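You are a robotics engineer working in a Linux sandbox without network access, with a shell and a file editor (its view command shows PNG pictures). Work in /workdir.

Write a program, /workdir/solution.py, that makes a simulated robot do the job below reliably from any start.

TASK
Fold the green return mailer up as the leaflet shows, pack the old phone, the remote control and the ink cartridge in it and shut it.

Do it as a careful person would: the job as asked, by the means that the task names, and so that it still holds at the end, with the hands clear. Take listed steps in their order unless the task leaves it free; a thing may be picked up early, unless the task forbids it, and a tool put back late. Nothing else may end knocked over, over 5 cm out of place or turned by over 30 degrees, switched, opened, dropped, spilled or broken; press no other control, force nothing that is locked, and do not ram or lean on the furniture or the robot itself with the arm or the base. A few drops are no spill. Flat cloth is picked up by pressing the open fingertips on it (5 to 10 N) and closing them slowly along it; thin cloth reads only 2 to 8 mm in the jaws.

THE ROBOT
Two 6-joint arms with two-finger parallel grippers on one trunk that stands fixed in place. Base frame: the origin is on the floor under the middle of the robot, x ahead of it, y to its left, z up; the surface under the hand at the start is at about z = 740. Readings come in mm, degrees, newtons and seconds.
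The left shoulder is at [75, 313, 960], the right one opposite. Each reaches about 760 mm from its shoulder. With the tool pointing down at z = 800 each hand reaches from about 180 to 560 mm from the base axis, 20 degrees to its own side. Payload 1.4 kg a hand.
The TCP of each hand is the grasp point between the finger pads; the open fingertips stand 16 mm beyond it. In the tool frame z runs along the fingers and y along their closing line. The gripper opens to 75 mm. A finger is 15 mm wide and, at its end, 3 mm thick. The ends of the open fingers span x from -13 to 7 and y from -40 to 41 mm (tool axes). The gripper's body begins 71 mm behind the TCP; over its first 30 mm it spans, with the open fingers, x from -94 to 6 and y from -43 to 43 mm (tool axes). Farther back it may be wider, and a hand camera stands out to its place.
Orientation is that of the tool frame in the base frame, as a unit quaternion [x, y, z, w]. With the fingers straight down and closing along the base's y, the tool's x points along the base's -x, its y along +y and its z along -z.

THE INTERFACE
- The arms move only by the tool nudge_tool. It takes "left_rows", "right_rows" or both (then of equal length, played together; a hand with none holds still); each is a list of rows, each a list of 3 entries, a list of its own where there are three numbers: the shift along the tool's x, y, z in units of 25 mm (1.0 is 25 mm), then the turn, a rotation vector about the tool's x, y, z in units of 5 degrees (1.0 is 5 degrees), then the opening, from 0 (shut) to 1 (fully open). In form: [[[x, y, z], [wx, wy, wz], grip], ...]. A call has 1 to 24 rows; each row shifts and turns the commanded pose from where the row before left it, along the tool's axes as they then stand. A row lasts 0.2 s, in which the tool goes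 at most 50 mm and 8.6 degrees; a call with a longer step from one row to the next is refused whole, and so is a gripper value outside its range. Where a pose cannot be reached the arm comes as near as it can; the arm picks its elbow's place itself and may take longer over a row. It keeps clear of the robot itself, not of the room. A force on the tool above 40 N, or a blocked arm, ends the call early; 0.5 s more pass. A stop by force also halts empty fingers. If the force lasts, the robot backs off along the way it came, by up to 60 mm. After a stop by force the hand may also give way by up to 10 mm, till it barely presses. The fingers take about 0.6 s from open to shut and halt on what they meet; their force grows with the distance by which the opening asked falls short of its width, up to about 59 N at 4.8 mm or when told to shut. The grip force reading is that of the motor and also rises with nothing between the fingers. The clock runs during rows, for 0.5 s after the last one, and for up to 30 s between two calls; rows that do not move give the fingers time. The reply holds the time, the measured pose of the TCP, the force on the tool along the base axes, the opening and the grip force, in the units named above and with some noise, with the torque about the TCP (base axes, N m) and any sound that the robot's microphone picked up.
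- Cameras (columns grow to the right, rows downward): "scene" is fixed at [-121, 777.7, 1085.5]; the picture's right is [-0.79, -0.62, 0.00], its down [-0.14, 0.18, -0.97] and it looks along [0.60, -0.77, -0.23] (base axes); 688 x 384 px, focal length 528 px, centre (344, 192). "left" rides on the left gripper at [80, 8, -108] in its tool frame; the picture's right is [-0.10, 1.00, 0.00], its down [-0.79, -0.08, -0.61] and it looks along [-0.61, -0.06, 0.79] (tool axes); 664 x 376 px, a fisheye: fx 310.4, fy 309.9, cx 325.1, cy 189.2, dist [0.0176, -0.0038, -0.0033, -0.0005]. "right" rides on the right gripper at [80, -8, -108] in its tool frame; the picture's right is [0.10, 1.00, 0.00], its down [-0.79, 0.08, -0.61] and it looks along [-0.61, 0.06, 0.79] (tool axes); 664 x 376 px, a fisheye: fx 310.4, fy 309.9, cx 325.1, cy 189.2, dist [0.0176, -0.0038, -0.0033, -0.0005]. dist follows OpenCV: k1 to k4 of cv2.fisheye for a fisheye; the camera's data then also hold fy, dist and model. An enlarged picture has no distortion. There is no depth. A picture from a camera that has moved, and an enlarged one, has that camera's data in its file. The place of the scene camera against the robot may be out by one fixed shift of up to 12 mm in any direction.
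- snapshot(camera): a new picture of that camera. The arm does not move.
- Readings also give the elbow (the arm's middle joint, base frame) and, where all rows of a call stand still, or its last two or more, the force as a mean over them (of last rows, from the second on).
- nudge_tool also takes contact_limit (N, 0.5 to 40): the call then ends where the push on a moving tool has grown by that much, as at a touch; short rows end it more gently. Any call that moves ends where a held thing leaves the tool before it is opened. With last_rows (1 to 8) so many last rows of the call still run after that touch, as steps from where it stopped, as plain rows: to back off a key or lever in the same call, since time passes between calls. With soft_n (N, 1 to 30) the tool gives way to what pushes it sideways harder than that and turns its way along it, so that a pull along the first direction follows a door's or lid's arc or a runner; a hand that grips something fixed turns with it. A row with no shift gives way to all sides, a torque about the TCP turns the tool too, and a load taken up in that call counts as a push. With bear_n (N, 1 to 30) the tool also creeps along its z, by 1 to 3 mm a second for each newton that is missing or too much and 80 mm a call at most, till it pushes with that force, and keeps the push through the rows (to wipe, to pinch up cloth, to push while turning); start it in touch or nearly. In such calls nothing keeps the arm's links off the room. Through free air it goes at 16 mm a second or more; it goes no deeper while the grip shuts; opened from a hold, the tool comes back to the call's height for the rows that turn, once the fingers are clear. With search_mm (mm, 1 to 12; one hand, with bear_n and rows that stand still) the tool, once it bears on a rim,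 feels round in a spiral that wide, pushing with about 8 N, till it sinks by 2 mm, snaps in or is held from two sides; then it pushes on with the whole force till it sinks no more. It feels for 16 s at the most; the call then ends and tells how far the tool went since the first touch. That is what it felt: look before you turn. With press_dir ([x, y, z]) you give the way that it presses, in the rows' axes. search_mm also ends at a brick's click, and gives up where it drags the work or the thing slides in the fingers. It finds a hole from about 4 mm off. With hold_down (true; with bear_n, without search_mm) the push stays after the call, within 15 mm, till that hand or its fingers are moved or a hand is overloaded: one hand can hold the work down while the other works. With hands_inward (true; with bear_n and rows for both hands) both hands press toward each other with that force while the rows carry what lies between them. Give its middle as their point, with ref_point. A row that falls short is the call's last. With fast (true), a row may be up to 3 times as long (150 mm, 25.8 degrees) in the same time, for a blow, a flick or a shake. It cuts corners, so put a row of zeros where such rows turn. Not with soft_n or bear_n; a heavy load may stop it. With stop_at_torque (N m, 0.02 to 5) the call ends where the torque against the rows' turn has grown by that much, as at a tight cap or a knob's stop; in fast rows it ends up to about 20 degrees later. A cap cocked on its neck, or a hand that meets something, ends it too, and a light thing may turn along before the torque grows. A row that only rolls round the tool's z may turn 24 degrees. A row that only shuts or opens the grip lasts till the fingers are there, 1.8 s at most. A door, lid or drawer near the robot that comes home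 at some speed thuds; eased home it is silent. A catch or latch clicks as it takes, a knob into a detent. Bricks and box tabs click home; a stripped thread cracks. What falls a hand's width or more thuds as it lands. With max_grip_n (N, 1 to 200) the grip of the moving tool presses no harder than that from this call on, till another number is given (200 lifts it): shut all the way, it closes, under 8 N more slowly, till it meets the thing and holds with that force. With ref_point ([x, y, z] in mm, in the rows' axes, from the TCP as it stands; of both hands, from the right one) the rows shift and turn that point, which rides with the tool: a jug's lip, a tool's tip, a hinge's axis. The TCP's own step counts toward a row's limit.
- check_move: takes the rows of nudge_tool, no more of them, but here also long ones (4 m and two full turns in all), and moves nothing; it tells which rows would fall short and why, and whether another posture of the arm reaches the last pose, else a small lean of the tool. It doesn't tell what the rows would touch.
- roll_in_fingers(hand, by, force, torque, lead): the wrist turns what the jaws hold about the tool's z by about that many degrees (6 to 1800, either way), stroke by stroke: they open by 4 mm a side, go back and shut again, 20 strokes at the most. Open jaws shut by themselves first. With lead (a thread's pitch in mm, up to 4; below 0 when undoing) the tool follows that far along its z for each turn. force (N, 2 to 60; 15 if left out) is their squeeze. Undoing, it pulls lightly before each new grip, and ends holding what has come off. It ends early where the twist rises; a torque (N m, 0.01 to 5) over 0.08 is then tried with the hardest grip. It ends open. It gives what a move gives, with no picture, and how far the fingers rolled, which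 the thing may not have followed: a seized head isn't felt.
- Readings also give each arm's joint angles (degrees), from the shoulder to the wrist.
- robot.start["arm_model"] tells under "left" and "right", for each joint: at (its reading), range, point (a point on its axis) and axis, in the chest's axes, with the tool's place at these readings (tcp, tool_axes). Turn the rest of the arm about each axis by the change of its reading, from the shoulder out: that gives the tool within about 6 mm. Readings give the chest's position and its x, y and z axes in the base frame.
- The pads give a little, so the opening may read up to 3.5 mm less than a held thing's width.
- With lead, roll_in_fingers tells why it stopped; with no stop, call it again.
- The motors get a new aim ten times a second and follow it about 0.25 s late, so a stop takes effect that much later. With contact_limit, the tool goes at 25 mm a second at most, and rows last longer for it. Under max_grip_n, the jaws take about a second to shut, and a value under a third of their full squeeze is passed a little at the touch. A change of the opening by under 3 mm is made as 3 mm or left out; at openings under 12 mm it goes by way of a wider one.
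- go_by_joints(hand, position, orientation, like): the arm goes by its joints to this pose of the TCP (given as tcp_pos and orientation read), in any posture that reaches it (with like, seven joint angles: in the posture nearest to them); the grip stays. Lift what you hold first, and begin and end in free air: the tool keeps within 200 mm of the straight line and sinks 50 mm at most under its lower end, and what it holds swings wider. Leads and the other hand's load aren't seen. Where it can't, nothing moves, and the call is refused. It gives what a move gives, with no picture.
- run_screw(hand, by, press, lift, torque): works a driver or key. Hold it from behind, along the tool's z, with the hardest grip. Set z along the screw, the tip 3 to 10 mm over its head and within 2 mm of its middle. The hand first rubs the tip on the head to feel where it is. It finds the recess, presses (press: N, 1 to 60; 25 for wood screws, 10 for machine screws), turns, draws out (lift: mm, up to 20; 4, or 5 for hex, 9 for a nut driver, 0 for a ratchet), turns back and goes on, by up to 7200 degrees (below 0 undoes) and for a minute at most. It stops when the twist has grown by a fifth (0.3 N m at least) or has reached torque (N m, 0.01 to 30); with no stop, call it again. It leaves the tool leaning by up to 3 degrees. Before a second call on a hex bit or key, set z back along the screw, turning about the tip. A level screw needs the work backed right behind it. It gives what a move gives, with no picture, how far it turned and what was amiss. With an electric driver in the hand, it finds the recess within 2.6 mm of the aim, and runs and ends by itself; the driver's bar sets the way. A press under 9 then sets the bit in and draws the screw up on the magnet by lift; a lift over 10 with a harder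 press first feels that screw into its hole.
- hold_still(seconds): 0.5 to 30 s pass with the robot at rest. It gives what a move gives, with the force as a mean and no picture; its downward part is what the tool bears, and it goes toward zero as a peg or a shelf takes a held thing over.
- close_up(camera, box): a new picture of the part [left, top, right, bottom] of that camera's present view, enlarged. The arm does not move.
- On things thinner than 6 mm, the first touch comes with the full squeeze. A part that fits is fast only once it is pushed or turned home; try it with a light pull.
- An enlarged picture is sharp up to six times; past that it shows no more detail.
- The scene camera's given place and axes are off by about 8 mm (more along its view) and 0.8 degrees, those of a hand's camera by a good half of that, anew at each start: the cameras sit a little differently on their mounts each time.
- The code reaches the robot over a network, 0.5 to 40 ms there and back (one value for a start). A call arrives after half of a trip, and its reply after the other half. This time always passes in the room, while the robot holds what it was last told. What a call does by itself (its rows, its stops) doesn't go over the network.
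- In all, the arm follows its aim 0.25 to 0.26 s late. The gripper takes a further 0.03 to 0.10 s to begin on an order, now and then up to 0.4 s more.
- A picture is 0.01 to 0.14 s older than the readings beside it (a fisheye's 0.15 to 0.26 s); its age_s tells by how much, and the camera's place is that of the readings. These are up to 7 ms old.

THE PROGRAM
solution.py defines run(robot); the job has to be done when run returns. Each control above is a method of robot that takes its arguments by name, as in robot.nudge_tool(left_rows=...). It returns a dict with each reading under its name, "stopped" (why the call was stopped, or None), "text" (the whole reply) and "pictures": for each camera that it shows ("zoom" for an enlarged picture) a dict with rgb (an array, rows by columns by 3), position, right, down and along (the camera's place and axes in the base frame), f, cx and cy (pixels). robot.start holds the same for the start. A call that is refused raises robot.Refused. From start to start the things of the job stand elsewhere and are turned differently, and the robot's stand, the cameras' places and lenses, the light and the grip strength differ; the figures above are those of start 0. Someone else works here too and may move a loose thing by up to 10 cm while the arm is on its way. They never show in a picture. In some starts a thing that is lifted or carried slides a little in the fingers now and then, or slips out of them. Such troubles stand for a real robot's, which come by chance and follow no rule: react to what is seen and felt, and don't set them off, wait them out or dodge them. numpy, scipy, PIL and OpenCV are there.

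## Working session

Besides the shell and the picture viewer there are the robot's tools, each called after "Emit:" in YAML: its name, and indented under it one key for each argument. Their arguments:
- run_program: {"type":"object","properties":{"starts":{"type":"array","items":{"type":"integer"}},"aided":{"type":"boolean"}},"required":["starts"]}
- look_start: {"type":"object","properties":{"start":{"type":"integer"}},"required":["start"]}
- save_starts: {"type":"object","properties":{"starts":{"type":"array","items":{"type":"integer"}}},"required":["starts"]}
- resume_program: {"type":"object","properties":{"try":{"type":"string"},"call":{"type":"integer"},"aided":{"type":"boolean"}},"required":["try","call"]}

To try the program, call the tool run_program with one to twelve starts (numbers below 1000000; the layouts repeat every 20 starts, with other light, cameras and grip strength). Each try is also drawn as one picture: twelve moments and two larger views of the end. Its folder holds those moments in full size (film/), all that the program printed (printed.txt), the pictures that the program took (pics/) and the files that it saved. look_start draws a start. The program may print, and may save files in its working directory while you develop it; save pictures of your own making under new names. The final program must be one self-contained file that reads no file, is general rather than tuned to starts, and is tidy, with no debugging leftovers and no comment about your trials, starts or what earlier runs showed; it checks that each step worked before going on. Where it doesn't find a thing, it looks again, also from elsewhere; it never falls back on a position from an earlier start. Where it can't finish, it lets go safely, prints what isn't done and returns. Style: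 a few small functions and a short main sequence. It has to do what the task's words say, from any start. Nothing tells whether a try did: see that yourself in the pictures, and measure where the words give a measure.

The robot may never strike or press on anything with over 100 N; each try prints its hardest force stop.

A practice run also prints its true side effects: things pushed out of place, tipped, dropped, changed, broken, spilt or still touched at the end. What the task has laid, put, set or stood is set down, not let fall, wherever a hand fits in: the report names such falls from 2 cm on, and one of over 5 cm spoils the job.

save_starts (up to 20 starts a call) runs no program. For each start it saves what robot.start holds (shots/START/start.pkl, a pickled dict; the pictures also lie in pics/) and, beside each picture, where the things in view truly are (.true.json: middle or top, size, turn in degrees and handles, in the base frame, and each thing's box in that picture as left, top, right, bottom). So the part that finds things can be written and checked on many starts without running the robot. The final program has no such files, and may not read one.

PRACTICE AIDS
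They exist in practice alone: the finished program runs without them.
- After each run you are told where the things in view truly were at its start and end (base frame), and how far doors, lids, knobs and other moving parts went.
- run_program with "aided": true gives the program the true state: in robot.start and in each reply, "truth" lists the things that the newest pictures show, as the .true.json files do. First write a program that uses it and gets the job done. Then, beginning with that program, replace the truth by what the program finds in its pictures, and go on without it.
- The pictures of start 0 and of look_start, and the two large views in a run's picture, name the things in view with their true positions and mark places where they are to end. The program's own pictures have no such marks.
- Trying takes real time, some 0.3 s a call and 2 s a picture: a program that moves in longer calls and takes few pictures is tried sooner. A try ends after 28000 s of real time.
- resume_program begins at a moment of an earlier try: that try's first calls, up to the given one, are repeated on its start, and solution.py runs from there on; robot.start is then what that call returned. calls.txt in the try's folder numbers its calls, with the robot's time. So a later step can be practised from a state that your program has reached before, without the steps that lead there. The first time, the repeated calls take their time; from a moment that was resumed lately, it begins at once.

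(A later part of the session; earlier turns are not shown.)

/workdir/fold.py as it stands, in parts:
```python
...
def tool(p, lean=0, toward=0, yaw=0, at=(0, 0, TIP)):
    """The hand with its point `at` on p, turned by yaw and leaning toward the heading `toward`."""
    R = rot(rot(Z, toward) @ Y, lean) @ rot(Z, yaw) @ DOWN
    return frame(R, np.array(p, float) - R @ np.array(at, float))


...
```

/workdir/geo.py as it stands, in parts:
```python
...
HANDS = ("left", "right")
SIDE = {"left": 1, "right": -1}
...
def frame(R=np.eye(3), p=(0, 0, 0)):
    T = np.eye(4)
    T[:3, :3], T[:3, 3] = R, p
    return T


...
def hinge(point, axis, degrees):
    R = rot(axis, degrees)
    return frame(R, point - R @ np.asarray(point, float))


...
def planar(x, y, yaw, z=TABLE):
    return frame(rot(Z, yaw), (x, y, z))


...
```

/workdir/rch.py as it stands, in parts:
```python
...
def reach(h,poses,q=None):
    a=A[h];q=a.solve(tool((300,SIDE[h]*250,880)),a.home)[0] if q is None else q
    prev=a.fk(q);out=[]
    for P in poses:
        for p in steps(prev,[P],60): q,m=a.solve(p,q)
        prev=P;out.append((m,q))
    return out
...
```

```bash
cd /workdir && cat eye.py fold.py
```

```text
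from arm import *
# ------------------------------------------------------------------ cameras

def project(picture, points):
    """Pixels of points that are given in the camera's frame."""
    centre = (picture["cx"] - 0.5, picture["cy"] - 0.5)
    if picture.get("model") != "fisheye":
        return points[..., :2] / np.maximum(points[..., 2:], 1e-3) * picture["f"] + centre
    r = np.maximum(np.hypot(points[..., 0], points[..., 1]), 1e-9)
    t = np.minimum(np.arctan2(r, points[..., 2]), 1.6)
    scale = t * np.polyval([*picture["dist"][::-1], 1], t * t) / r
    return points[..., :2] * scale[..., None] * (picture["f"], picture["fy"]) + centre


def rays(picture, pixels):
    """Unit rays of a hand camera's pixels, in the camera's frame."""
    m = (np.asarray(pixels, float) + 0.5 - (picture["cx"], picture["cy"])) / (picture["f"], picture["fy"])
    r = t = np.maximum(np.linalg.norm(m, axis=-1), 1e-9)
    for _ in range(6):
        t = r / np.polyval([*picture["dist"][::-1], 1], t * t)
    return np.concatenate([m * (np.sin(t) / r)[..., None], np.cos(t)[..., None]], -1)


def sample(image, pixels):
    pixels = pixels.astype(np.float32)
    return cv2.remap(image, pixels[..., 0], pixels[..., 1], cv2.INTER_LINEAR)


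def colours(picture):
    """How green and how wooden each pixel is, from 0 to 1, and its brightness."""
    if "colours" not in picture:
        r, g, b = cv2.split(cv2.GaussianBlur(picture["rgb"].astype(np.float32), (0, 0), 0.7))
        green, warm = (g - r) / (g + r + 8), (r - b) / (r + b + 8)
        picture["colours"] = np.dstack([np.clip((green - 0.06) / 0.08, 0, 1),
                                        np.clip((warm - 0.08) / 0.06, 0, 1) * (green < 0.03),
                                        (r + g + b) / 3]).astype(np.float32)
    return picture["colours"]


# --------------------------------------------------------------- flat blank

CARD = 2.8
HALF_OUTLINE = [
    (-119, 0), (-120.5, 5.5), (-124.5, 9.5), (-129.7, 11), (-129.7, 95.3), (-127.4, 97), (-125.4, 122.8),
    (-111.4, 147), (-64, 147), (-60.1, 143), (-60.1, 97), (-57.5, 104), (-57.5, 172), (-53.2, 172.5),
    (-50.6, 249.3), (50.6, 249.3), (53.2, 172.5), (57.5, 172), (57.5, 104), (60.1, 97), (60.1, 143), (64, 147),
    (111.4, 147), (125.4, 122.8), (127.4, 97), (130.3, 94), (130.6, 88), (132.5, 88), (137.5, 105),
    (143.7, 116), (152.7, 127.4), (165.7, 139.8), (179, 150.7), (209.5, 150.7), (233.2, 87.6), (239.5, 87.4),
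    (240.3, 82.4), (285.5, 82.4), (293, 80.8), (299.8, 76.4), (304.2, 69.8), (305.7, 62.4), (305.7, 0)]


def mirrored(half):
    return np.array(half + [(u, -v) for u, v in half[::-1] if v], float)


OUTLINE = mirrored(HALF_OUTLINE)


def along_edges(polygon, step):
    """Points along a polygon's sides, with their outward normals."""
    sense = np.sign(cv2.contourArea(polygon.astype(np.float32), True))
    points, normals = [], []
    for a, b in zip(polygon, np.roll(polygon, -1, 0)):
        length = np.linalg.norm(b - a)
        if length >= 6:
            n, d = max(1, int((length - 3) / step)), (b - a) / length
            points += [(*(a + d * (1.5 + (i + 0.5) / n * (length - 3))), 0) for i in range(n)]
            normals += [(sense * d[1], -sense * d[0], 0)] * n
    return np.array(points), np.array(normals)


def fit_blank(picture, pose, spans=(30, 18, 10, 5, 3)):
    """Refine the flat blank's pose in the camera's frame on its outline: pose, covariance, edge count."""
    points, normals = along_edges(OUTLINE, 4)
    points = points + CARD * Z
    image, first = colours(picture), pose
    for span in spans:
        p = project(picture, apply(pose, points))
        along = project(picture, apply(pose, points + np.cross(Z, normals))) - p
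        out = project(picture, apply(pose, points + normals)) - p
        n = along[:, ::-1] * (1, -1) / (np.linalg.norm(along, axis=1, keepdims=True) + 1e-9)
        n *= np.sign((n * out).sum(1, keepdims=True))
        s = np.arange(-span - 6, span + 6.1, 0.5)
        strip, s = sample(image, p[:, None] + s[:, None] * n[:, None]), s[12:-12]

        def mean(channel, a, b):
            return np.mean([strip[:, 12 + d:12 + d + len(s), channel] for d in range(a, b + 1)], 0)

        drop = np.clip(mean(0, -3, -1) - mean(0, 1, 3), 0, 1)
        score = drop * (mean(0, -8, -2) * mean(1, 6, 12) > 0.4) * (1 - 0.5 * np.abs(s) / span)
        near = drop * (np.abs(s - s[score.argmax(1), None]) <= 1.5)
        seen = score.max(1) > 0.2
        if seen.sum() < 20:
            return pose, None, 0
        found = (p + n * ((near * s).sum(1) / (near.sum(1) + 1e-9))[:, None])[seen]

        def misses(x):
            moved = twist(x) @ pose
            return np.r_[((project(picture, apply(moved, points[seen])) - found) * n[seen]).sum(1),
                         gap(first, moved) / (60, 60, 60, 10, 10, 10)]

        x, left, spread = minimise(misses, np.zeros(6), max(0.5, span / 6), 2)
        pose = twist(x) @ pose
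    return pose, spread, int((np.abs(left[:-6]) < 0.8).sum())


def finger_tips(pictures, arm):
    """Pixels of the two open fingertips: the tops of what stays dark in all pictures."""
    light = np.max([colours(p)[..., 2] / np.percentile(colours(p)[..., 2], 80) for p in pictures], 0)
    tips = []
    for x, y in project(pictures[0], apply(inv(arm.given_mount), FINGER_TIPS)):
        left, top = int(x) - 30, int(y) - 30
        patch = cv2.resize(light[top:top + 70, left:left + 60], None, fx=4, fy=4, interpolation=cv2.INTER_CUBIC)
        dark = patch < (np.percentile(patch, 5) + np.percentile(patch, 70)) / 2
        _, labels, stats, _ = cv2.connectedComponentsWithStats(dark.astype(np.uint8))
        rows, columns = np.nonzero(labels == 1 + stats[1:, cv2.CC_STAT_AREA].argmax())
        end = rows < rows.min() + 12
        tips.append((left + (columns[end].mean() + 0.5) / 4 - 0.5, top + rows.min() / 4 - 0.5))
    return np.array(tips)


FINGER_TIPS = np.array([(6, -39.4, TIP), (6, 39.4, TIP)])
ERROR_SIZE = np.array([0.7, 0.7, 0.7, 2, 2, 2, 3, 3, 2, 0.5, 0.5, 0.5, 3, 3, 3, 0.5, 0.5, 0.5])


def calibrate(rig, views, tips, box):
    """Fit both arms' errors and the blank's pose to views of the flat blank."""
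    floor = np.diag([0.6, 0.6, 0.6, 0.15, 0.15, 0.15]) ** 2
    weights = [np.linalg.cholesky(np.linalg.inv(view["spread"] + floor)).T for view in views]

    def misses(x):
        for i, name in enumerate(HANDS):
            rig[name].set_errors(x[3 + 18 * i:21 + 18 * i].copy())
        out = [x[3:] / np.tile(ERROR_SIZE, 2)]
        for view, weight in zip(views, weights):
            off = inv(rig.camera(view)) @ planar(*x[:3]) @ inv(view["blank"])
            out.append(weight @ gap(np.eye(4), off))
        for name, (picture, pixels) in tips.items():
            out.append((project(picture, apply(inv(rig[name].mount), FINGER_TIPS)) - pixels).ravel() / 0.4)
        return np.concatenate(out)

    x = np.r_[box[0, 3], box[1, 3], heading(box), rig["left"].errors, rig["right"].errors]
    x, left, _ = minimise(misses, minimise(misses, x, 30, 1)[0], 3, 2)
    return planar(*x[:3]), left

from eye import *
# ------------------------------------------------------------- hand poses

def tool(p, lean=0, toward=0, yaw=0, at=(0, 0, TIP)):
    """The hand with its point `at` on p, turned by yaw and leaning toward the heading `toward`."""
    R = rot(rot(Z, toward) @ Y, lean) @ rot(Z, yaw) @ DOWN
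    return frame(R, np.array(p, float) - R @ np.array(at, float))


def standing(p, lean=0, toward=0, yaw=0):
    """The shut hand with the lowest corner of its fingertips at the height of p."""
    pose = tool(p, lean, toward, yaw)
    lowest = apply(pose, [(x, y, TIP) for x in (-5, 6) for y in (-2.5, 2.5)])[:, 2].min()
    return frame(p=(p[2] - lowest) * Z) @ pose


def raised(pose, height):
    return frame(p=height * Z) @ pose


def press(rig, force, **poses):
    """Set shut fingertips on the card from above and keep them bearing on it."""
    rig.move(speed=35, grips={name: 0 for name in poses}, **{name: raised(p, 40) for name, p in poses.items()})
    rig.move(speed=12, **{name: raised(p, 6) for name, p in poses.items()})
    rig.settle(*poses, within=1.5, tries=2)
    rig.move(speed=4, **{name: raised(p, -0.5) for name, p in poses.items()})
    for share in (min(3, force), force):
        rig.move(pushes={name: -share * Z for name in poses}, **{name: [rig[name].goal] * 3 for name in poses})


def lift(rig, height, *names):
    """Stop bearing down and rise."""
    for name in names:
        rig[name].push = np.zeros(3)
    rig.move(speed=15, **{name: raised(rig[name].goal, height) for name in names})


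class Flap:
    """A flap of the blank and the hand that works it from its free edge; H lies in the crease, x outward."""

    def __init__(self, rig, name, H, length, yaw, lean=10, tilt=0, bear=15):
        self.bear = bear
        self.rig, self.name, self.arm = rig, name, rig[name]
        self.H, self.length, self.yaw, self.lean, self.tilt = H, length, yaw, lean, tilt

    def tip(self, x, z, lean, y):
        """The hand with the fingertip that lies y toward the crease from its middle at (x, z)."""
        corner = (6, np.sign(self.yaw) * y, TIP)
        return self.H @ tool((x, 0, z), lean, 0, self.yaw, corner) @ hinge(corner, Y, -self.tilt)

    def pad(self, radius, angle, up=0, width=75):
        """The open hand with its outer pad, `up` above the tip, on a point of the flap."""
        x, _, z = rot(Y, -angle) @ X * radius - up * rot(Y, self.lean) @ Z
        return self.tip(x, z, self.lean, -width / 2)

    def go(self, speed, way, push=(0, 0, 0), angle=0):
        self.rig.move(speed=speed, pushes={self.name: self.H[:3, :3] @ rot(Y, -angle) @ push}, **{self.name: way})

    def prise(self, top):
        """Lift the flat flap: one fingertip bears on the card by the crease while the other pad takes the edge."""
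        rig, arm, name = self.rig, self.arm, self.name
        opening = min(75, self.length + 4)
        foot = self.length + 7 - opening

        def bear(angles, force, share):
            arm.pusher = np.array([6, np.sign(self.yaw) * share * arm.width / 2, TIP])
            self.go(8, [self.tip(foot, CARD - 0.5, 2.8 - a, arm.width / 2) for a in angles], -force * Z)

        def seen(tag):
            p = apply(inv(self.H) @ arm.pose, [(6, -np.sign(self.yaw) * k * arm.width / 2, TIP) for k in (1, -1)])
            self.out += " %s[%.0f,%.1f %.0f,%.1f]" % (tag, *p[:, [0, 2]].ravel())

        self.out = ""
        rig.hold(3, **{name: opening / 75})
        above = self.tip(foot, CARD, 2.8, opening / 2)
        self.go(35, raised(above, 70))
        self.go(12, raised(above, 6))
        rig.settle(name)
        bear([0, 0, 0], 4, 0)
        bear([0, 0, 0], self.bear, 0)
        seen("down")
        rig.squeeze(name, 6, (self.length - foot - 12) / 75)
        bear([0, 0, 0], self.bear, 0.6)
        seen("shut")
        bear([2, 4, 6], self.bear, 1)
        seen("6")
        bear(np.linspace(10, top, 6), self.bear, 1)
        held = arm.width > self.length - foot - 10
        rig.note("prised" + self.out, name)
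        self.go(4, raised(arm.goal, 3))
        rig.hold(3, **{name: 1})
        arm.pusher = TIP * Z
        self.go(20, raised(self.pad(self.length + 6, 0), 40))
        return held

    def carry(self, start, top=70):
        """Put the outer pad behind the edge of the flap, which stands at `start` degrees, and carry it up."""
        height = self.length * np.sin(np.radians(start))
        self.go(12, raised(self.pad(self.length + 6, 0), 1))
        self.rig.note("behind", self.name)
        self.go(4, self.pad(self.length, start, height - 1), (-4, 0, 0))
        self.go(8, [self.pad(self.length, a, height - 1) for a in np.linspace(start + 10, top, 5)], (-1.5, 0, 3), top)
        self.rig.note("carried", self.name)

    def angle(self):
        """How far the outer fingertip has pushed the flap over, when that is beyond upright."""
        x, _, z = apply(inv(self.H) @ self.arm.pose, (6, -np.sign(self.yaw) * self.arm.width / 2, TIP))
        return np.degrees(np.arctan2(z - CARD / 2, x) + CARD / 2 / np.hypot(x, z)) % 360

    def overfold(self, top, seconds, force):
        """Push the flap far past upright and keep it there, so that it springs back to upright."""
        aim, radius = top - 6, self.length - 12
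        self.go(8, [self.pad(radius, angle) for angle in np.linspace(90, aim, 4)], force * Z, aim)
        for _ in range(5):
            self.rig.hold(1)
            short = top - self.angle()
            self.rig.note("over %.0f" % short)
            if short < 2:
                break
            aim += min(short, 10)
            self.go(8, self.pad(radius, aim), force * Z, aim)
        self.rig.robot.hold_still(seconds=seconds)
        lift(self.rig, self.length + 10, self.name)


def park(rig, *names):
    rig.move(speed=40, **{name: [raised(rig[name].goal, max(0, 880 - rig[name].goal[2, 3])),
                                 tool((320, SIDE[name] * 290, 900))] for name in names})
    for name in names:
        rig.anchor(name)


def other(name):
    return HANDS[name == "left"]


def front_wall(rig, name):
    s, B = SIDE[name], rig.box
    flap = Flap(rig, name, B @ planar(-56.5, s * 45, 180, 0), 73.2, s * 90, lean=4)
    flap.prise(34)
    press(rig, 22, **{other(name): B @ standing((30, -s * 45, CARD), 35, -s * 90, 0)})
    flap.carry(12)
    flap.overfold(140, 25, 3.5)
    lift(rig, 60, other(name))
    rig.note("front wall")
    park(rig, *HANDS)


def back_ear(rig, name):
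    s, B = SIDE[name], rig.box
    flap = Flap(rig, name, B @ planar(82, s * 95, s * 90, 0), 52, -s * 90, tilt=15)
    flap.prise(34)
    press(rig, 20, **{other(name): B @ standing((5, -s * 50, CARD), 25, -s * 90, 0)})
    flap.carry(12)
    flap.overfold(152, 3, 1.5)
    lift(rig, 60, other(name))
    rig.note("back ear")
    park(rig, *HANDS)


def curl(rig, name):
    s, B = SIDE[name], rig.box
    flap = Flap(rig, name, B @ planar(0, s * 174.7, s * 90, 0), 74.7, -s * 90)
    flap.prise(38)
    press(rig, 20, **{other(name): B @ standing((0, 0, CARD), 20, -s * 90, 0)})
    flap.carry(10, 65)
    flap.go(16, [flap.pad(flap.length, 45, 13), flap.pad(flap.length + 12, 25, 13)])
    rig.note("back", name)
    flap.carry(22, 70)

    def on_inner_wall(outer, inner):
        x, _, z = rot(Y, -outer) @ X * 76.5 + rot(Y, -outer - inner) @ X * 50
        return flap.tip(x - 76.5, z, 15, -37.5)

    way = [on_inner_wall(*angles) for angles in ((5, 75), (15, 80), (30, 85), (45, 95))]
    for pose in way:
        flap.go(8, pose, (-2, 0, 0))
    flap.go(16, [way[2], frame(p=B[:3, 1] * s * 30) @ way[2]])
    lift(rig, 60, *HANDS)
    rig.note("curled")
    park(rig, *HANDS)


def front_ear(rig, name):
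    s, B = SIDE[name], rig.box

    def at(angle):
        return B @ hinge((-59, s * 95, 0), Z, -s * angle) @ tool((-59, s * 127, 42), yaw=s * 90)

    start = B @ tool((-59, s * 127, 42), yaw=s * 70)
    press(rig, 15, **{other(name): B @ standing((0, -s * 135, CARD), 20, -s * 90, 0)})
    rig.move(speed=35, grips={name: 0.55}, **{name: raised(start, 50)})
    rig.move(speed=12, **{name: start})
    rig.move(speed=4, grips={name: 0.1}, **{name: at(20)})
    rig.squeeze(name, 200)
    rig.note("pinched", name)
    rig.move(speed=12, **{name: [at(angle) for angle in np.linspace(20, 150, 14)]})
    rig.note("over", name)
    rig.robot.hold_still(seconds=12)
    rig.move(speed=12, **{name: [at(angle) for angle in np.linspace(150, 88, 7)]})
    rig.hold(2, **{name: 0.3})
    lift(rig, 60, *HANDS)
    rig.note("front ear")
    park(rig, *HANDS)


def raise_back_wall(rig, name, start, end, slide=0):
    """Take the back wall, which stands at `start` degrees, by the ear on the hand's side and turn it up."""
    s, B, arm = SIDE[name], rig.box, rig[name]

    def turned(angle):
        return B @ hinge((56.5, 0, CARD / 2), Y, -angle)

    grasp = tool((88 + start / 5, s * 95.5, 22), end - 47, 0, 0)
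    rig.move(speed=35, grips={name: 0.4}, **{name: turned(start) @ grasp @ frame(p=-60 * Z)})
    rig.move(speed=12, **{name: turned(start) @ grasp})
    rig.squeeze(name, 200)
    rig.note("pinched", name)
    arm.pusher = apply(inv(grasp), (56.5, s * 95, 0))
    if start:
        rig.move(speed=6, **{hand: frame(p=slide * X) @ rig[hand].goal for hand in HANDS})
        rig.note("slid", *HANDS)
        B = frame(p=slide * X) @ B
        let_go(rig, other(name))
    rig.move(speed=8, pushes={name: -3 * Z}, **{name: turned(start + 3) @ grasp})
    rig.move(speed=8, pushes={name: -5 * Z}, **{name: [turned(a) @ grasp for a in np.linspace(start + 8, end, 6)]})
    rig.note("raised", name)


def let_go(rig, name):
    """Open a pinch a little and draw the fingers back along their length."""
    rig.move(pushes={name: 0 * Z}, **{name: [rig[name].goal] * 3})
    rig.hold(2, **{name: 0.3})
    rig[name].pusher = TIP * Z
    rig.move(speed=20, **{name: rig[name].goal @ frame(p=-85 * Z)})
    park(rig, name)


def roll(rig, name):
    s, B = SIDE[name], rig.box
    flap = Flap(rig, name, B @ planar(-5, s * 98.2, s * 90, 0), 73.2, -s * 90, tilt=25)

    rig.hold(3, **{name: 62 / 75})
    outer, inner = rig.angle[name[0] + "o"], rig.angle[name[0] + "t"] + rig.angle[name[0] + "i"]

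    def on_inner_wall(outer, inner, lean, off=0):
        x, _, z = rot(Y, -outer) @ X * 76.5 + rot(Y, -outer - inner) @ X * 42
        return flap.tip(x + off, z, lean, 31)

    first = on_inner_wall(outer, inner, 48, 40)
    flap.go(30, [raised(first, 70), first])
    for angles in ((outer, inner, 48), (outer + 8, 58, 48), (58, 66, 46), (72, 70, 42), (85, 74, 37)):
        flap.go(8, on_inner_wall(*angles), (-1.5, 0, 0))
    flap.go(8, flap.tip(-50, 80, 30, 31), (-1.5, 0, 0))
    for z, lean, width in ((48, 12, 55), (42, 0, 48), (30, 0, 38), (18, 0, 28)):
        rig.move(speed=5, grips={name: width / 75}, pushes={name: flap.H[:3, :3] @ (-1, 0, -2)},
                 **{name: flap.tip(1.4, z, lean, -width / 2)})
    rig.move(speed=5, **{name: flap.tip(1.4, 20, 0, -7)})
    rig.hold(4, **{name: 12 / 75})
    rig.note("centred", name)


def latch(rig, name):
    s, B = SIDE[name], rig.box
    flap = Flap(rig, name, B @ planar(10, s * 98.2, s * 90, 0), 73.2, -s * 90, tilt=35)
    rig.move(speed=5, **{name: flap.tip(1.4, 16, 0, -5)})
    rig.squeeze(name, 4)
    rig.note("tilted", name)
    rig[name].pusher = np.array([6, 0, -66])
    rig.heard = []
    for force in (8, 16, 20, 24, 27):
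        rig.move(speed=3, pushes={name: B[:3, :3] @ (0.1, 0, -1) * force}, **{name: [flap.tip(1.4, 8, 0, -5)] * 3})
        rig.hold(1)
        clicks = str(rig.heard).count("click")
        rig.note("palm %d %s" % (force, rig[name].force), name)
        if clicks:
            break
    rig.move(speed=3, pushes={name: 0 * Z}, **{name: [flap.tip(1.4, 16, 0, -5)] * 3})
    rig[name].pusher = TIP * Z
    rig.hold(3, **{name: 0.35})
    rig.note("opened", name)
```

```bash
cd /workdir && cat things.py lid.py dev.py exp.py b.sh build.py last.sh rch.py lay.py rect2.py mont.py
```

```text
from fold import *
# ------------------------------------------------------------------ packing

THICK = 16.0


def tow(rig, name, spot, goal):
    """Draw a thing over the table by a fingertip on its top."""
    arm = rig[name]
    out = np.degrees(np.arctan2(*(spot[:2, 3] - arm.points[0, :2])[::-1]))
    for lean in range(10, 51, 5):
        start = standing(spot[:3, 3] + THICK * Z, lean, out + 180, out)
        if arm.solve(raised(start, 40), arm.aim)[1] < 0.5:
            break
    press(rig, 4, **{name: start})
    rig.note("on it %d" % lean, name)
    rig.move(speed=10, pushes={name: -4 * Z + 2 * unit(goal - spot[:3, 3])},
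             **{name: standing(goal + (THICK - 0.5) * Z)})
    rig.note("towed", name)
    lift(rig, 60, name)


def pick(rig, name, spot, width):
    arm = rig[name]
    out = np.degrees(np.arctan2(*(spot[:2, 3] - arm.points[0, :2])[::-1]))
    yaw = out + (heading(spot) - out + 90) % 180 - 90
    grasp = tool(spot[:3, 3] + 3 * Z, yaw=yaw)
    rig.move(speed=35, grips={name: 1}, **{name: raised(grasp, 40)})
    rig.settle(name, within=2, tries=2)
    rig.move(speed=8, **{name: grasp})
    rig.squeeze(name, 30)
    rig.move(speed=10, **{name: raised(grasp, 25)})
    rig.note("picked", name)
    return abs(arm.width - width) < 6


def lay_in(rig, name, width, level, v):
    s, B, arm = SIDE[name], rig.box, rig[name]
    lean = 17 - 2 * level

    def at(u, v, z):
        return B @ tool((u, v, z), lean, 180, -s * 90)

    z = CARD + THICK * level + 3 + width / 2 * np.sin(np.radians(lean))
    rig.move(speed=25, **{name: [at(-15, s * 235, 40), at(-10, s * 190, 105), at(8, v, 105)]})
    rig.settle(name, within=2, tries=2)
    rig.move(speed=8, **{name: at(16, v, z + 10)})
    rig.settle(name, within=1.5, tries=2)
    rig.move(speed=3, **{name: at(16, v, z - 1)})
    rig.note("down", name)
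    rig.hold(3, **{name: (width + 9) / 75})
    rig.move(speed=12, **{name: [at(16, v, z + 20), at(4, v, 110)]})
    rig.move(speed=30, **{name: at(-10, s * 200, 130)})
    park(rig, name)
from things import *
# ---------------------------------------------------------------------- lid

LID_HINGE = np.array([57.4, 0, 74.5])
LID = 109.4


def forward(angle):
    """The direction that has turned from upright toward the front by that angle."""
    return rot(Y, -angle) @ Z


def crease_tuck(rig, name):
    """One hand holds the lid upright by its edge while the other bends the tuck over."""
    s, B, holder = SIDE[name], rig.box, other(name)
    grasp = B @ tool(LID_HINGE + (0.5, -s * 76, 78), 70, -s * 90, s * 90)

    def behind(angle, radius=45):
        return B @ tool(LID_HINGE + (1, s * 25, LID) + radius * forward(angle) - 4 * forward(angle + 90),
                        45, s * 90, -s * 90)

    rig.move(speed=35, grips={holder: 0.5, name: 0}, **{
        holder: grasp @ frame(p=-100 * Z), name: [frame(p=B[:3, 1] * s * 170) @ behind(-25, 70), behind(-25, 52)]})
    rig.settle(*HANDS, within=2, tries=2)
    rig.move(speed=12, **{holder: grasp})
    rig.squeeze(holder, 200)
    rig.move(pushes={holder: -3 * Z}, **{holder: [grasp] * 3})
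    rig.note("held", *HANDS)
    for angles in ((-10, 10, 30), (50, 70, 90), (105, 120)):
        push = B[:3, :3] @ forward(angles[-1] + 90) * (0.4 + angles[-1] / 50)
        rig.move(speed=8, pushes={name: push}, **{name: [behind(a) for a in angles]})
        rig.note("tuck", *HANDS)
    rig.move(speed=15, pushes={name: 0 * Z}, **{name: [behind(90), behind(60), behind(35, 65)]})
    rig.move(speed=35, **{name: frame(p=B[:3, 1] * s * 200) @ rig[name].goal})
    let_go(rig, holder)
    park(rig, name)
    rig.note("tuck creased")


def crease_wings(rig, top=145):
    """From both sides at once: the front finger folds the wing against the back finger, behind the lid."""
    B = rig.box

    def opening(angle):
        return 45 * np.sin(np.radians(max(angle, 90))) + 4.5

    def at(angle, out=0):
        x, y, _ = rot(Z, angle) @ (np.interp(angle, (45, 90), (6, 0)), 45, 0) + (0, 87.4 + out, 0)
        return {name: B @ tool(LID_HINGE + (x, s * y, 62), 70, s * 90, -s * 90, (0, -s * opening(angle) / 2, TIP))
                for name, s in SIDE.items()}

    def go(speed, angle, out=0, push=0):
        rig.move(speed=speed, grips=dict.fromkeys(HANDS, opening(angle) / 75),
                 pushes={name: -s * push * B[:3, 1] for name, s in SIDE.items()}, **at(angle, out))

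    go(35, -15, 60)
    rig.settle(*HANDS, within=2, tries=2)
    go(15, -15)
    for angle in (10, 35, 55, 75, 95, 115, 130, top):
        go(8, angle, push=np.clip(angle / 80, 0, 1.2))
        rig.note("wing %d" % angle, *HANDS)
    rig.robot.hold_still(seconds=12)
    for angle in (125, 105, 80):
        go(10, angle)
    go(25, 80, 90)
    park(rig, *HANDS)
    rig.note("wings")


def shut(rig, name, lid, tuck):
    """Astride the tuck's crease: bend the tuck in past the front wall, then press the lid down."""
    s, B, arm = SIDE[name], rig.box, rig[name]

    def astride(lid, tuck, width, lean, finger):
        apex = LID_HINGE + (0, s * 10, 0) + LID * forward(lid)
        if finger < 0:
            p = apex + 44 * forward(lid + tuck) - 1.4 * forward(lid + tuck + 90)
        else:
            p = apex - 44 * forward(lid) - 1.4 * forward(lid + 90)
        corner = (6, finger * s * width / 2, TIP)
        return B @ tool(p, lean, 180, -s * 90, corner) @ hinge(corner, Y, -20)

    def go(lid, tuck, width, lean, finger, down):
        rig.move(speed=6, grips={name: width / 75}, pushes={name: -down * Z},
                 **{name: astride(lid, tuck, width, lean, finger)})
        rig.note("shut %d %d" % (lid, tuck), name)

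    first = astride(lid, tuck, 75, 0, -1)
    rig.move(speed=35, grips={name: 1}, **{name: [frame(p=B[:3, 1] * s * 180) @ raised(first, 45), raised(first, 45)]})
    rig.settle(name, within=2, tries=2)
    go(lid, tuck, 75, 0, -1, 0)
    go(max(lid, 25), max(tuck, 72), 75, 0, -1, 0.5)
    for lid, tuck in ((43, 84), (48, 96), (50, 108), (51, 120), (57, 120), (63, 114)):
        go(lid, tuck, 88 * np.cos(np.radians(tuck / 2)) + 2, lid + tuck / 2 - 90, -1, 1.2)
    for lid, width, lean in ((66, 75, 10), (78, 75, 5), (91, 75, 0)):
        go(lid, 90, width, lean, 1, 3)
    rig.robot.hold_still(seconds=30)
    lift(rig, 60, name)
    rig.note("shut")
    park(rig, name)
from lid import *
import pickle, glob, os, time
np.set_printoptions(precision=1, suppress=True, linewidth=220)
LOG=[]
def log(*a):
    with open('log.txt','a') as f: print(*a,file=f)
SHORT={'front wall':'F','back wall':'B','lid':'Lid','tuck flap':'Tuck','left front ear':'lfe','right front ear':'rfe','left back ear':'lbe','right back ear':'rbe',
'left outer wall':'lo','left wall top':'lt','left inner wall':'li','right outer wall':'ro','right wall top':'rt','right inner wall':'ri','left lid wing':'lw','right lid wing':'rw'}
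def state(reply):
    if 'truth' not in reply: return ''
    t={x['name']:x for x in reply['truth']};b=t.get('green return mailer')
    s='box %s y%d t%d;'%([int(x) for x in b['centre']],b['yaw']+90,b['tilt']) if b else ''
    return s+';'.join('%s=%d'%(v,t['green return mailer '+k]['now']) for k,v in SHORT.items() if 'green return mailer '+k in t)
def say(rig,tag,*hands,at=(0,0,TIP)):
    s=''
    for h in hands:
        a=rig[h];p=apply(inv(rig.box)@a.pose,at);d=p-apply(inv(rig.box)@a.goal,at)
        s+=' %s%s off%s w%.1f'%(h[0].upper(),p,d,a.width)
    snd=[l for l in rig.reply['text'].split('\n') if 'sound' in l or 'hear' in l]
    st=state(rig.reply);old=getattr(say,'old',set());say.old=old_new=set(st.split(';'))
    log('%.0f'%rig.reply['time_s'],tag,s,'|',' '.join(x for x in st.split(';') if x not in old and not x.endswith('=0')),*snd)
def mark(rig,name):
    rig.hold()
    d={k:v for k,v in rig.__dict__.items() if k not in('robot','arms')}
    pickle.dump((d,{h:rig[h].__dict__ for h in HANDS}),open('ck_%s_%.1f.pkl'%(name,rig.reply['time_s']),'wb'))
    log('MARK',name,rig.reply['time_s'])
def restore(robot,path=None):
    best=None
    for f in sorted(glob.glob('/workdir/runs/*/ck_*.pkl'),reverse=True):
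        if abs(float(f.split('_')[-1][:-4])-robot.start['time_s'])<0.15 and os.path.getsize(f)>0:
            d,arms=pickle.load(open(f,'rb'))
            e=sum(np.abs(np.array(d['reply'][h+'_tcp_pos'])-robot.start[h+'_tcp_pos']).sum() for h in HANDS)
            if best is None or e<best[0]-0.3: best=(e,f,d,arms)
    e,f,d,arms=best;log('restored',f,e)
    rig=Rig.__new__(Rig);rig.__dict__.update(d);rig.robot=robot;rig.arms={}
    for h in HANDS:
        rig.arms[h]=Arm.__new__(Arm);rig[h].push=np.zeros(3);rig[h].pusher=np.array([0,0,TIP]);rig[h].__dict__.update(arms[h])
    return rig
def scene(rig,p=(0,0,40),size=160):
    c=rig.robot.start['pictures']['scene'] if 'scene' in rig.robot.start['pictures'] else rig.scene
    P=apply(inv(camera_pose(c)),apply(rig.box,p));x,y=project(c,P);w=size/P[2]*c['f']
    rig.robot.close_up(camera='scene',box=[int(max(0,x-w*1.4)),int(max(0,y-w)),int(min(688,x+w*1.4)),int(min(384,y+w))])
def prepare(robot):
    rig=Rig(robot);rig.scene={k:v for k,v in robot.start['pictures']['scene'].items() if k!='rgb'}
    b=[t for t in robot.start['truth'] if t['name']=='green return mailer'][0]
    box=planar(*b['centre'][:2],b['yaw']+90)
    rig.move(left=tool((280,250,920)),right=tool((280,-250,920)),speed=40)
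    views=[];tips={}
    for h in HANDS:
        s=SIDE[h];mine=[]
        for p,tilt,toward,yaw in (((290,130,900),0,0,0),((250,120,810),25,90,-20),((400,100,820),20,0,-80),((330,20,830),25,150,-30),((380,150,800),15,-90,30),((260,50,850),10,180,-100),((420,190,860),30,60,-60)):
            rig.move(**{h:tool((p[0],s*p[1],p[2]),tilt,s*toward,s*yaw)},speed=40);rig.hold(1)
            v=rig.look(h);v['blank'],v['spread'],n=fit_blank(v,inv(rig.camera(v))@box);mine.append(v)
            if n>60: views.append(v)
        tips[h]=(mine[0],finger_tips(mine,rig[h]))
        rig.move(**{h:tool((280,s*280,880))},speed=40)
    rig.box,res=calibrate(rig,views,tips,box)
    log('box',gap(box,rig.box),'res',np.abs(res[36:]).max(),res[-8:]*.4)
    return rig
def ang(rig,*keys):
    t={x['name']:x for x in rig.reply.get('truth',[])};L={v:k for k,v in SHORT.items()}
    return [t.get('green return mailer '+L[k],{}).get('now',np.nan) for k in keys]
def boxtrue(rig):
    b=[t for t in rig.reply['truth'] if t['name']=='green return mailer']
    return (b[0]['centre'],b[0]['yaw']+90,b[0]['tilt']) if b else None
def run(robot):
    try: trial(robot)
    except (Failed,robot.Refused) as e: open('fail.txt','w').write(str(e));log('FAILED',[l for l in str(e).split('\n') if 'reach' in l or 'stop' in l or 'block' in l] or str(e)[:200],[(f.name,f.line[:50]) for f in __import__('traceback').extract_tb(e.__traceback__)[2:4]])
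    except Exception as e:
        import traceback;log(traceback.format_exc()[-600:])

def note(rig,tag,h=None,keys=(),at=(0,0,TIP)):
    rig.hold(1)
    b=boxtrue(rig)
    log(tag,'' if h is None else apply(inv(rig.box)@rig[h].pose,at),' '.join('%s=%.0f'%(k,a) for k,a in zip(keys,ang(rig,*keys))),b and '%d,%d,%d y%d t%d'%(*b[0],b[1],b[2]))
def sync(rig):
    rig.hold(1);b=boxtrue(rig);rig.angle={**rig.__dict__.get('old',{}),**rig.__dict__.get('angle',{})}
    if b: rig.box=planar(b[0][0]-10.8,b[0][1]-2.3,b[1]-0.6)
    rig.__dict__.setdefault('angle',{}).update({k:a for k,a in zip(SHORT.values(),ang(rig,*SHORT.values())) if a==a})
    return rig.box

def drag(rig,goal):
    grab=lambda B:{h:B@standing((0,SIDE[h]*135,CARD),0,0,-60*SIDE[h]) for h in HANDS}
    B=sync(rig);press(rig,3,**grab(B));rig.move(speed=8,**grab(goal))
    for k in range(3):
        rig.hold(2);d=gap(sync(rig),goal)
        if np.linalg.norm(d[:2])<6: break
        B=frame(p=d[:3])@(goal if k==0 else B);rig.move(speed=8,**grab(B))
    lift(rig,80,*HANDS);rig.move(**{h:tool((320,SIDE[h]*280,880)) for h in HANDS});log(sync(rig)[:2,3],heading(rig.box))
def watcher(rig,h,*keys):
    return lambda tag:note(rig,'%s w%.1f %s'%(tag,rig[h].width,gap(rig[h].goal,rig[h].pose).round()),None,keys)
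def park0(rig,*hands): rig.move(speed=40,**{h:[raised(rig[h].goal,max(0,860-rig[h].goal[2,3])),tool((320,SIDE[h]*290,900))] for h in hands})

def _note(rig,tag,*hands):
    rig.hold(1);s=''
    for h in hands:
        a=rig[h];d=inv(rig.box)[:3,:3]@gap(a.goal,a.pose)[:3]
        s+=' %s%s off%s w%.0f'%(h[0].upper(),apply(inv(rig.box)@a.pose,TIP*Z).round(),d.round(),a.width)
    old=rig.__dict__.setdefault('old',{});ch=[]
    for k,a in zip(SHORT.values(),ang(rig,*SHORT.values())):
        if abs(a-old.get(k,0))>1.5: ch.append('%s=%.0f'%(k,a));old[k]=a
    b=boxtrue(rig)
    if b:
        b='[%d,%d,%d y%d t%d]'%(*b[0],b[1],b[2])
        if b!=old.get('box'): ch.append(b);old['box']=b
    log(tag+s.replace('. ',' ').replace('.]',']'),*ch,*rig.heard);rig.heard=[]
Rig.note=_note
_send=Rig.send
def _logged(rig,rows,**o):
    try: return _send(rig,rows,**o)
    finally:
        t=[l[:60] for l in rig.reply['text'].split('\n') if 'stopped' in l or 'out of reach' in l]
        if t: log('   !',t)
Rig.send=_logged
def thing(rig,key):
    rig.hold(1)
    for t in rig.reply['truth']:
        if key in t['name']:
            log('   ',key,t['centre'],t['yaw']+90,t.get('tilt'),apply(inv(rig.box),np.array(t['centre'])-(10.8,2.3,0)).round())
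            return planar(t['centre'][0]-10.8,t['centre'][1]-2.3,t['yaw']+90)
def trial(robot):
    rig=restore(robot);sync(rig)
    crease_tuck(rig,'right');mark(rig,'tuck');sync(rig);scene(rig,(0,0,100))
    crease_wings(rig);mark(rig,'wings');rig.look('left');rig.look('right');sync(rig);rig.note('');scene(rig,(0,0,100))
    shut(rig,'right',rig.angle.get('Lid',0),rig.angle['Tuck']);mark(rig,'shut');scene(rig,(0,0,50))
#!/bin/bash
cd /workdir && python3 build.py geo.py arm.py eye.py $(ls card.py 2>/dev/null) fold.py $(ls things.py 2>/dev/null) lid.py dev.py ${1:-exp.py} && python3 -c "import ast;ast.parse(open('solution.py').read())"
import sys,re
out=''
for f in sys.argv[1:]:
    out+=re.sub(r'^from (geo|arm|eye|dev|card|job|things|fold|lid) import \*\n','',open(f).read(),flags=re.M)+'\n'
open('solution.py','w').write(out)
#!/bin/bash
# show the log of the newest try (or of $1), with the call numbers of its marks
d=${1:-$(ls -d /workdir/runs/* | tail -1)}; echo $d; cat $d/log.txt
for f in $d/ck_*.pkl; do [ -e $f ] || continue; t=${f##*_}; t=${t%.pkl}; echo -n "$(basename $f):$(grep " $t s nudge" $d/calls.txt | tail -1 | cut -d' ' -f1) "; done; echo
ls $d/pics | grep -v json | sed 's/.png//' | tail -${2:-14} | tr '\n' ' '
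from fold import *
import pickle
np.set_printoptions(precision=0, suppress=True, linewidth=200)
S=pickle.load(open('shots/5/start.pkl','rb'))
A={h:Arm(S,h) for h in HANDS}
def reach(h,poses,q=None):
    a=A[h];q=a.solve(tool((300,SIDE[h]*250,880)),a.home)[0] if q is None else q
    prev=a.fk(q);out=[]
    for P in poses:
        for p in steps(prev,[P],60): q,m=a.solve(p,q)
        prev=P;out.append((m,q))
    return out
def show(h,poses,tags=None):
    for i,(m,q) in enumerate(reach(h,poses)): print(tags[i] if tags else i,'%.0f'%m,q)
import json,glob,numpy as np
from geo import *
def layout(n):
    seen={}
    for f in glob.glob('shots/%d/**/*.true.json'%n,recursive=True):
        t=json.load(open(f));t=t if isinstance(t,list) else t['things']
        for x in t: seen[x['name']]=x
    return seen
from eye import *
import pickle
def top(pic,pose=None,z=740,x0=100,x1=900,y0=-700,y1=700,mm=4):
    xs=np.arange(x1,x0,-mm);ys=np.arange(y1,y0,-mm)
    P=np.stack([*np.meshgrid(xs,ys,indexing='ij'),np.full((len(xs),len(ys)),z)],-1).astype(float)
    C=apply(inv(camera_pose(pic) if pose is None else pose),P)
    px=project(pic,C);px[C[...,2]<10]=-9
    return sample(np.ascontiguousarray(pic['rgb']),px)
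def grid(im,x1=900,y1=700,mm=4):
    im=im.copy()
    for x in range(200,x1,100):
        for y in range(-600,y1,100):
            cv2.circle(im,(int((y1-y)/mm),int((x1-x)/mm)),2 if y==0 or x==400 else 1,(255,0,0) if y==0 or x==400 else (255,255,0),-1)
    return im
import sys
from PIL import Image, ImageDraw
def mont(files, out, cols=2, scale=1.0):
    ims=[Image.open(f).convert('RGB') for f in files]
    ims=[i.resize((int(i.width*scale),int(i.height*scale)),Image.LANCZOS) for i in ims]
    w=max(i.width for i in ims); h=max(i.height for i in ims)
    rows=(len(ims)+cols-1)//cols
    W=Image.new('RGB',(w*cols,h*rows))
    for k,(i,f) in enumerate(zip(ims,files)):
        W.paste(i,((k%cols)*w,(k//cols)*h))
        ImageDraw.Draw(W).text(((k%cols)*w+3,(k//cols)*h+3),f.split('/')[-1][:-4],fill=(255,255,0))
    W.save(out)
if __name__=='__main__':
    mont(sys.argv[4:],sys.argv[1],int(sys.argv[2]),float(sys.argv[3]))
```

```bash
cd /workdir && ./last.sh && ls runs | tail -5 && ls runs/059_start5 runs/059_start5/film && tail -30 runs/059_start5/calls.txt | cut -c1-200
```

```text
/workdir/runs/059_start5
restored /workdir/runs/058_start5/ck_packed_863.9.pkl 5.900000000000091
held L[ 57  76 149] off[-0  0 -3] w2 R[ 86 -26 231] off[ 2 -1  2] w0 F=89 [364,23,741 y-3 t0]
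tuck L[ 57  76 149] off[-1 -1 -3] w2 R[ 50 -28 227] off[10 -2  2] w0 Tuck=13 lw=3 [363,24,741 y-5 t0]
tuck L[ 57  76 149] off[-1 -1 -3] w2 R[ 41 -21 210] off[26  3 22] w0 B=90 Tuck=29
tuck L[ 57  75 149] off[-1 -1 -3] w2 R[ 54 -18 186] off[35  6 21] w0 Tuck=33 [363,24,742 y-5 t0]
tuck creased Tuck=14 lw=-0 [356,19,741 y-6 t0]
MARK tuck 902.3
FAILED ['the left hand cannot reach [468. 208. 882.]'] [('crease_wings', 'go(35, -15, 60)'), ('go', 'rig.move(speed=speed, grips=dict.fromkeys(HANDS, o')]
ck_tuck_902.3.pkl:639 
709_zoom 055_start5
056_start5
057_start5
058_start5
059_start5
runs/059_start5:
calls.txt
ck_tuck_902.3.pkl
fail.txt
film
film.png
log.txt
pics
printed.txt
solution.py

runs/059_start5/film:
00_684s.png
01_723s.png
02_723s.png
03_763s.png
04_763s.png
05_804s.png
06_804s.png
07_846s.png
08_846s.png
09_892s.png
10_892s.png
11_903s.png
612 862.3 s nudge_tool
613 863.1 s go_by_joints
614 863.8 s nudge_tool
615 864.6 s nudge_tool
616 869.4 s nudge_tool
617 870.1 s nudge_tool
618 871.2 s nudge_tool
619 873.6 s nudge_tool
620 875.2 s nudge_tool
621 876.3 s nudge_tool
622 877.1 s nudge_tool
623 878.8 s nudge_tool
624 879.6 s nudge_tool
625 881.3 s nudge_tool
626 882.1 s nudge_tool
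627 883.4 s nudge_tool
628 884.2 s nudge_tool
629 885.9 s nudge_tool
630 887.7 s nudge_tool
631 889.0 s nudge_tool
632 890.2 s nudge_tool
633 891.7 s nudge_tool
634 895.7 s nudge_tool
635 896.5 s go_by_joints
636 900.0 s nudge_tool
637 900.8 s go_by_joints
638 901.5 s nudge_tool
639 902.3 s nudge_tool
640 903.0 s nudge_tool
641 903.0 s close_up
```

View /workdir/runs/059_start5/film.png

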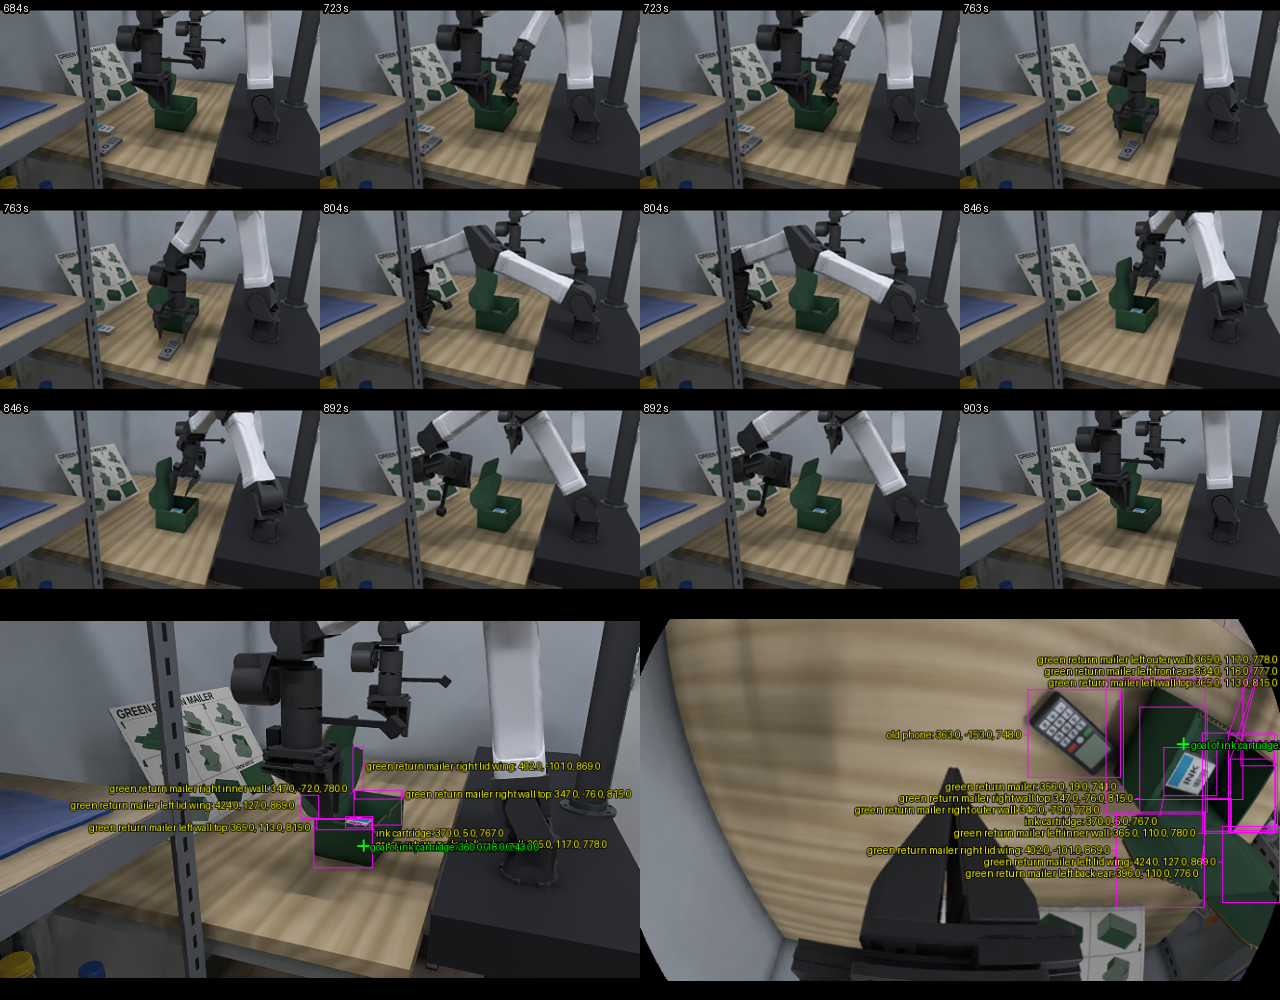

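```bash
cd /workdir
python3 - <<'E'
from rch import *
LH=np.array([57.4,0,74.5])
for bx,by in ((360,20),(360,-100),(380,0),(340,60)):
  B=planar(bx,by,0)
  for h in HANDS:
    s=SIDE[h]
    for lean in (50,):
        g=tool((57.4,s*129,136),lean,s*90,-s*90)
        r=reach(h,[B@g@frame(p=-70*Z)]+[B@hinge((57.4,s*87,0),Z,s*a)@g for a in (0,30,60,90,120,150)])
        print(bx,by,h,'wing',lean,[int(m) for m,q in r],r[1][1],r[-1][1])
    for lean in (45,60):
        ap=LH+(0,0,109.4)
        g=tool(ap+(0,s*50,42),lean,s*90,-s*90)
        r=reach(h,[B@g@frame(p=-70*Z)]+[B@hinge(ap,Y,-a)@g for a in (0,30,60,80,90,100,110,120)])
        print(bx,by,h,'tuck',lean,[int(m) for m,q in r],r[1][1],r[-3][1])
E
```

```text
360 20 left wing 50 [0, 0, 0, 0, 0, 0, 17] [  6.  22. 106.  44.  40. -80.] [ 49.  46.  69.  86. 136. 116.]
360 20 left tuck 45 [0, 0, 0, 0, 1, 169, 389, 518, 500] [ 20.  19.  88.  54.  48. -62.] [ 40.  62. 172. -86.  84. -96.]
360 20 left tuck 60 [0, 0, 0, 0, 16, 150, 326, 351, 191] [ 15.  16.  99.  41.  33. -62.] [ 26.  52. 172. -86.  56. -96.]
360 20 right wing 50 [0, 0, 0, 0, 0, 0, 81] [ 13.  22. 107.  37.  42. -71.] [ 52.  56.  50.  86. 135. 116.]
360 20 right tuck 45 [0, 0, 0, 0, 0, 110, 320, 497, 511] [ 26.  21.  85.  50.  50. -56.] [ 47.  49. 172. -86.  92. -97.]
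360 20 right tuck 60 [0, 0, 0, 0, 7, 115, 284, 443, 219] [ 21.  17.  99.  33.  36. -53.] [ 35.  47. 172. -86.  65. -96.]
360 -100 left wing 50 [0, 0, 0, 0, 0, 0, 165] [ 24.  25. 104.  25.  46. -55.] [ 58.  69.  23.  86. 134. 116.]
360 -100 left tuck 45 [0, 0, 0, 0, 0, 33, 131, 263, 507] [ 35.  29.  75.  46.  55. -45.] [ 58.  49. 147. -86. 102. -99.]
360 -100 left tuck 60 [0, 0, 0, 0, 0, 46, 131, 233, 429] [ 31.  22.  94.  22.  42. -40.] [ 49.  46. 151. -86.  78. -98.]
360 -100 right wing 50 [0, 0, 0, 0, 0, 0, 0] [  -6.   26.  100.   61.   40. -100.] [ 41.  30.  94.  69. 139. 107.]
360 -100 right tuck 45 [0, 0, 0, 0, 36, 255, 467, 450, 456] [  8.  17.  89.  65.  46. -78.] [-146.  116.  172.  -42.  176.   67.]
360 -100 right tuck 60 [13, 0, 0, 0, 10, 201, 387, 583, 620] [  2.  18.  95.  63.  30. -86.] [  2.  68. 172. -86.  31. -91.]
380 0 left wing 50 [0, 0, 0, 0, 0, 0, 41] [  9.  26. 100.  43.  41. -76.] [ 49.  54.  54.  86. 136. 116.]
380 0 left tuck 45 [0, 0, 0, 0, 0, 111, 322, 532, 514] [ 22.  24.  81.  54.  49. -60.] [ 40.  49. 172. -86.  85. -96.]
380 0 left tuck 60 [0, 0, 0, 0, 1, 104, 244, 410, 208] [ 17.  21.  94.  39.  34. -59.] [ 29.  47. 172. -86.  58. -96.]
380 0 right wing 50 [0, 0, 0, 0, 0, 0, 41] [  9.  26. 100.  43.  41. -76.] [ 49.  54.  54.  86. 136. 116.]
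380 0 right tuck 45 [0, 0, 0, 0, 0, 111, 323, 532, 514] [ 22.  24.  81.  55.  49. -60.] [ 40.  49. 172. -86.  85. -96.]
380 0 right tuck 60 [0, 0, 0, 0, 1, 104, 245, 411, 210] [ 17.  21.  94.  39.  34. -59.] [ 29.  47. 172. -86.  58. -96.]
340 60 left wing 50 [0, 0, 0, 0, 0, 0, 3] [ -0.  20. 109.  51.  40. -90.] [ 48.  35.  87.  78. 137. 116.]
340 60 left tuck 45 [0, 0, 0, 0, 43, 257, 587, 501, 511] [ 15.  13.  95.  57.  47. -69.] [-105.  116.  157.   19.   16. -116.]
340 60 left tuck 60 [0, 0, 0, 0, 47, 225, 617, 410, 414] [  9.  12. 104.  49.  31. -72.] [ -93.  116.  172.  -86.   48. -116.]
340 60 right wing 50 [0, 0, 0, 0, 0, 0, 175] [ 20.  19. 112.  28.  44. -61.] [ 58.  71.  17.  86. 134. 116.]
340 60 right tuck 45 [0, 0, 0, 0, 0, 80, 225, 449, 288] [ 32.  20.  87.  45.  53. -48.] [ 57.  49. 166. -86. 101. -98.]
340 60 right tuck 60 [0, 0, 0, 0, 2, 99, 230, 402, 568] [ 27.  15. 103.  24.  40. -44.] [ 46.  47. 169. -86.  75. -97.]
```

```bash
cd /workdir && python3 - <<'E'
from rch import *
LH=np.array([57.4,0,74.5])
def top(h,poses,angs):
    r=reach(h,poses);ok=-1
    for (m,q),a in zip(r,angs):
        if m>2: break
        ok=a
    return ok
print('tuck (left hand), lid leaning back 8; hand angle reached')
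for bx in (360,390,420):
  for by in (0,-60,-120):
    B=planar(bx,by,0);out=[]
    for lean,v in ((0,-50),(15,-40),(30,-20),(45,20),(60,55)):
        L=hinge(LH,Y,8);ap=LH+(0,0,109.4)
        g=tool(ap+(0,v,42),lean,90,-90);angs=list(range(0,135,5))
        out.append(top('left',[B@L@hinge(ap,Y,-a)@g for a in angs],angs))
    print(bx,by,out)
print('wing (left)')
for bx in (360,390,420):
  for by in (60,0,-60,-120):
    B=planar(bx,by,0);out=[]
    for lean in (30,40,50):
        g=tool((57.4,129,136),lean,90,-90);angs=list(range(0,165,5))
        out.append(top('left',[B@hinge((57.4,87,0),Z,a)@g for a in angs],angs))
    print(bx,by,out)
E
```

```text
tuck (left hand), lid leaning back 8; hand angle reached
360 0 [-1, -1, -1, 90, 85]
360 -60 [-1, -1, -1, 90, 85]
360 -120 [-1, -1, -1, 95, 90]
390 0 [-1, -1, -1, 90, 85]
390 -60 [-1, -1, -1, 95, 90]
390 -120 [-1, -1, -1, -1, 95]
420 0 [-1, -1, -1, 90, 90]
420 -60 [-1, -1, -1, -1, 90]
420 -120 [-1, -1, -1, -1, 95]
wing (left)
360 60 [160, 155, 150]
360 0 [155, 150, 145]
360 -60 [145, 140, 135]
360 -120 [130, 125, 125]
390 60 [160, 160, 155]
390 0 [155, 150, 145]
390 -60 [140, 135, 135]
390 -120 [125, 125, 125]
420 60 [160, 155, 150]
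420 0 [150, 145, 140]
420 -60 [135, 135, 135]
420 -120 [120, 120, 125]
```

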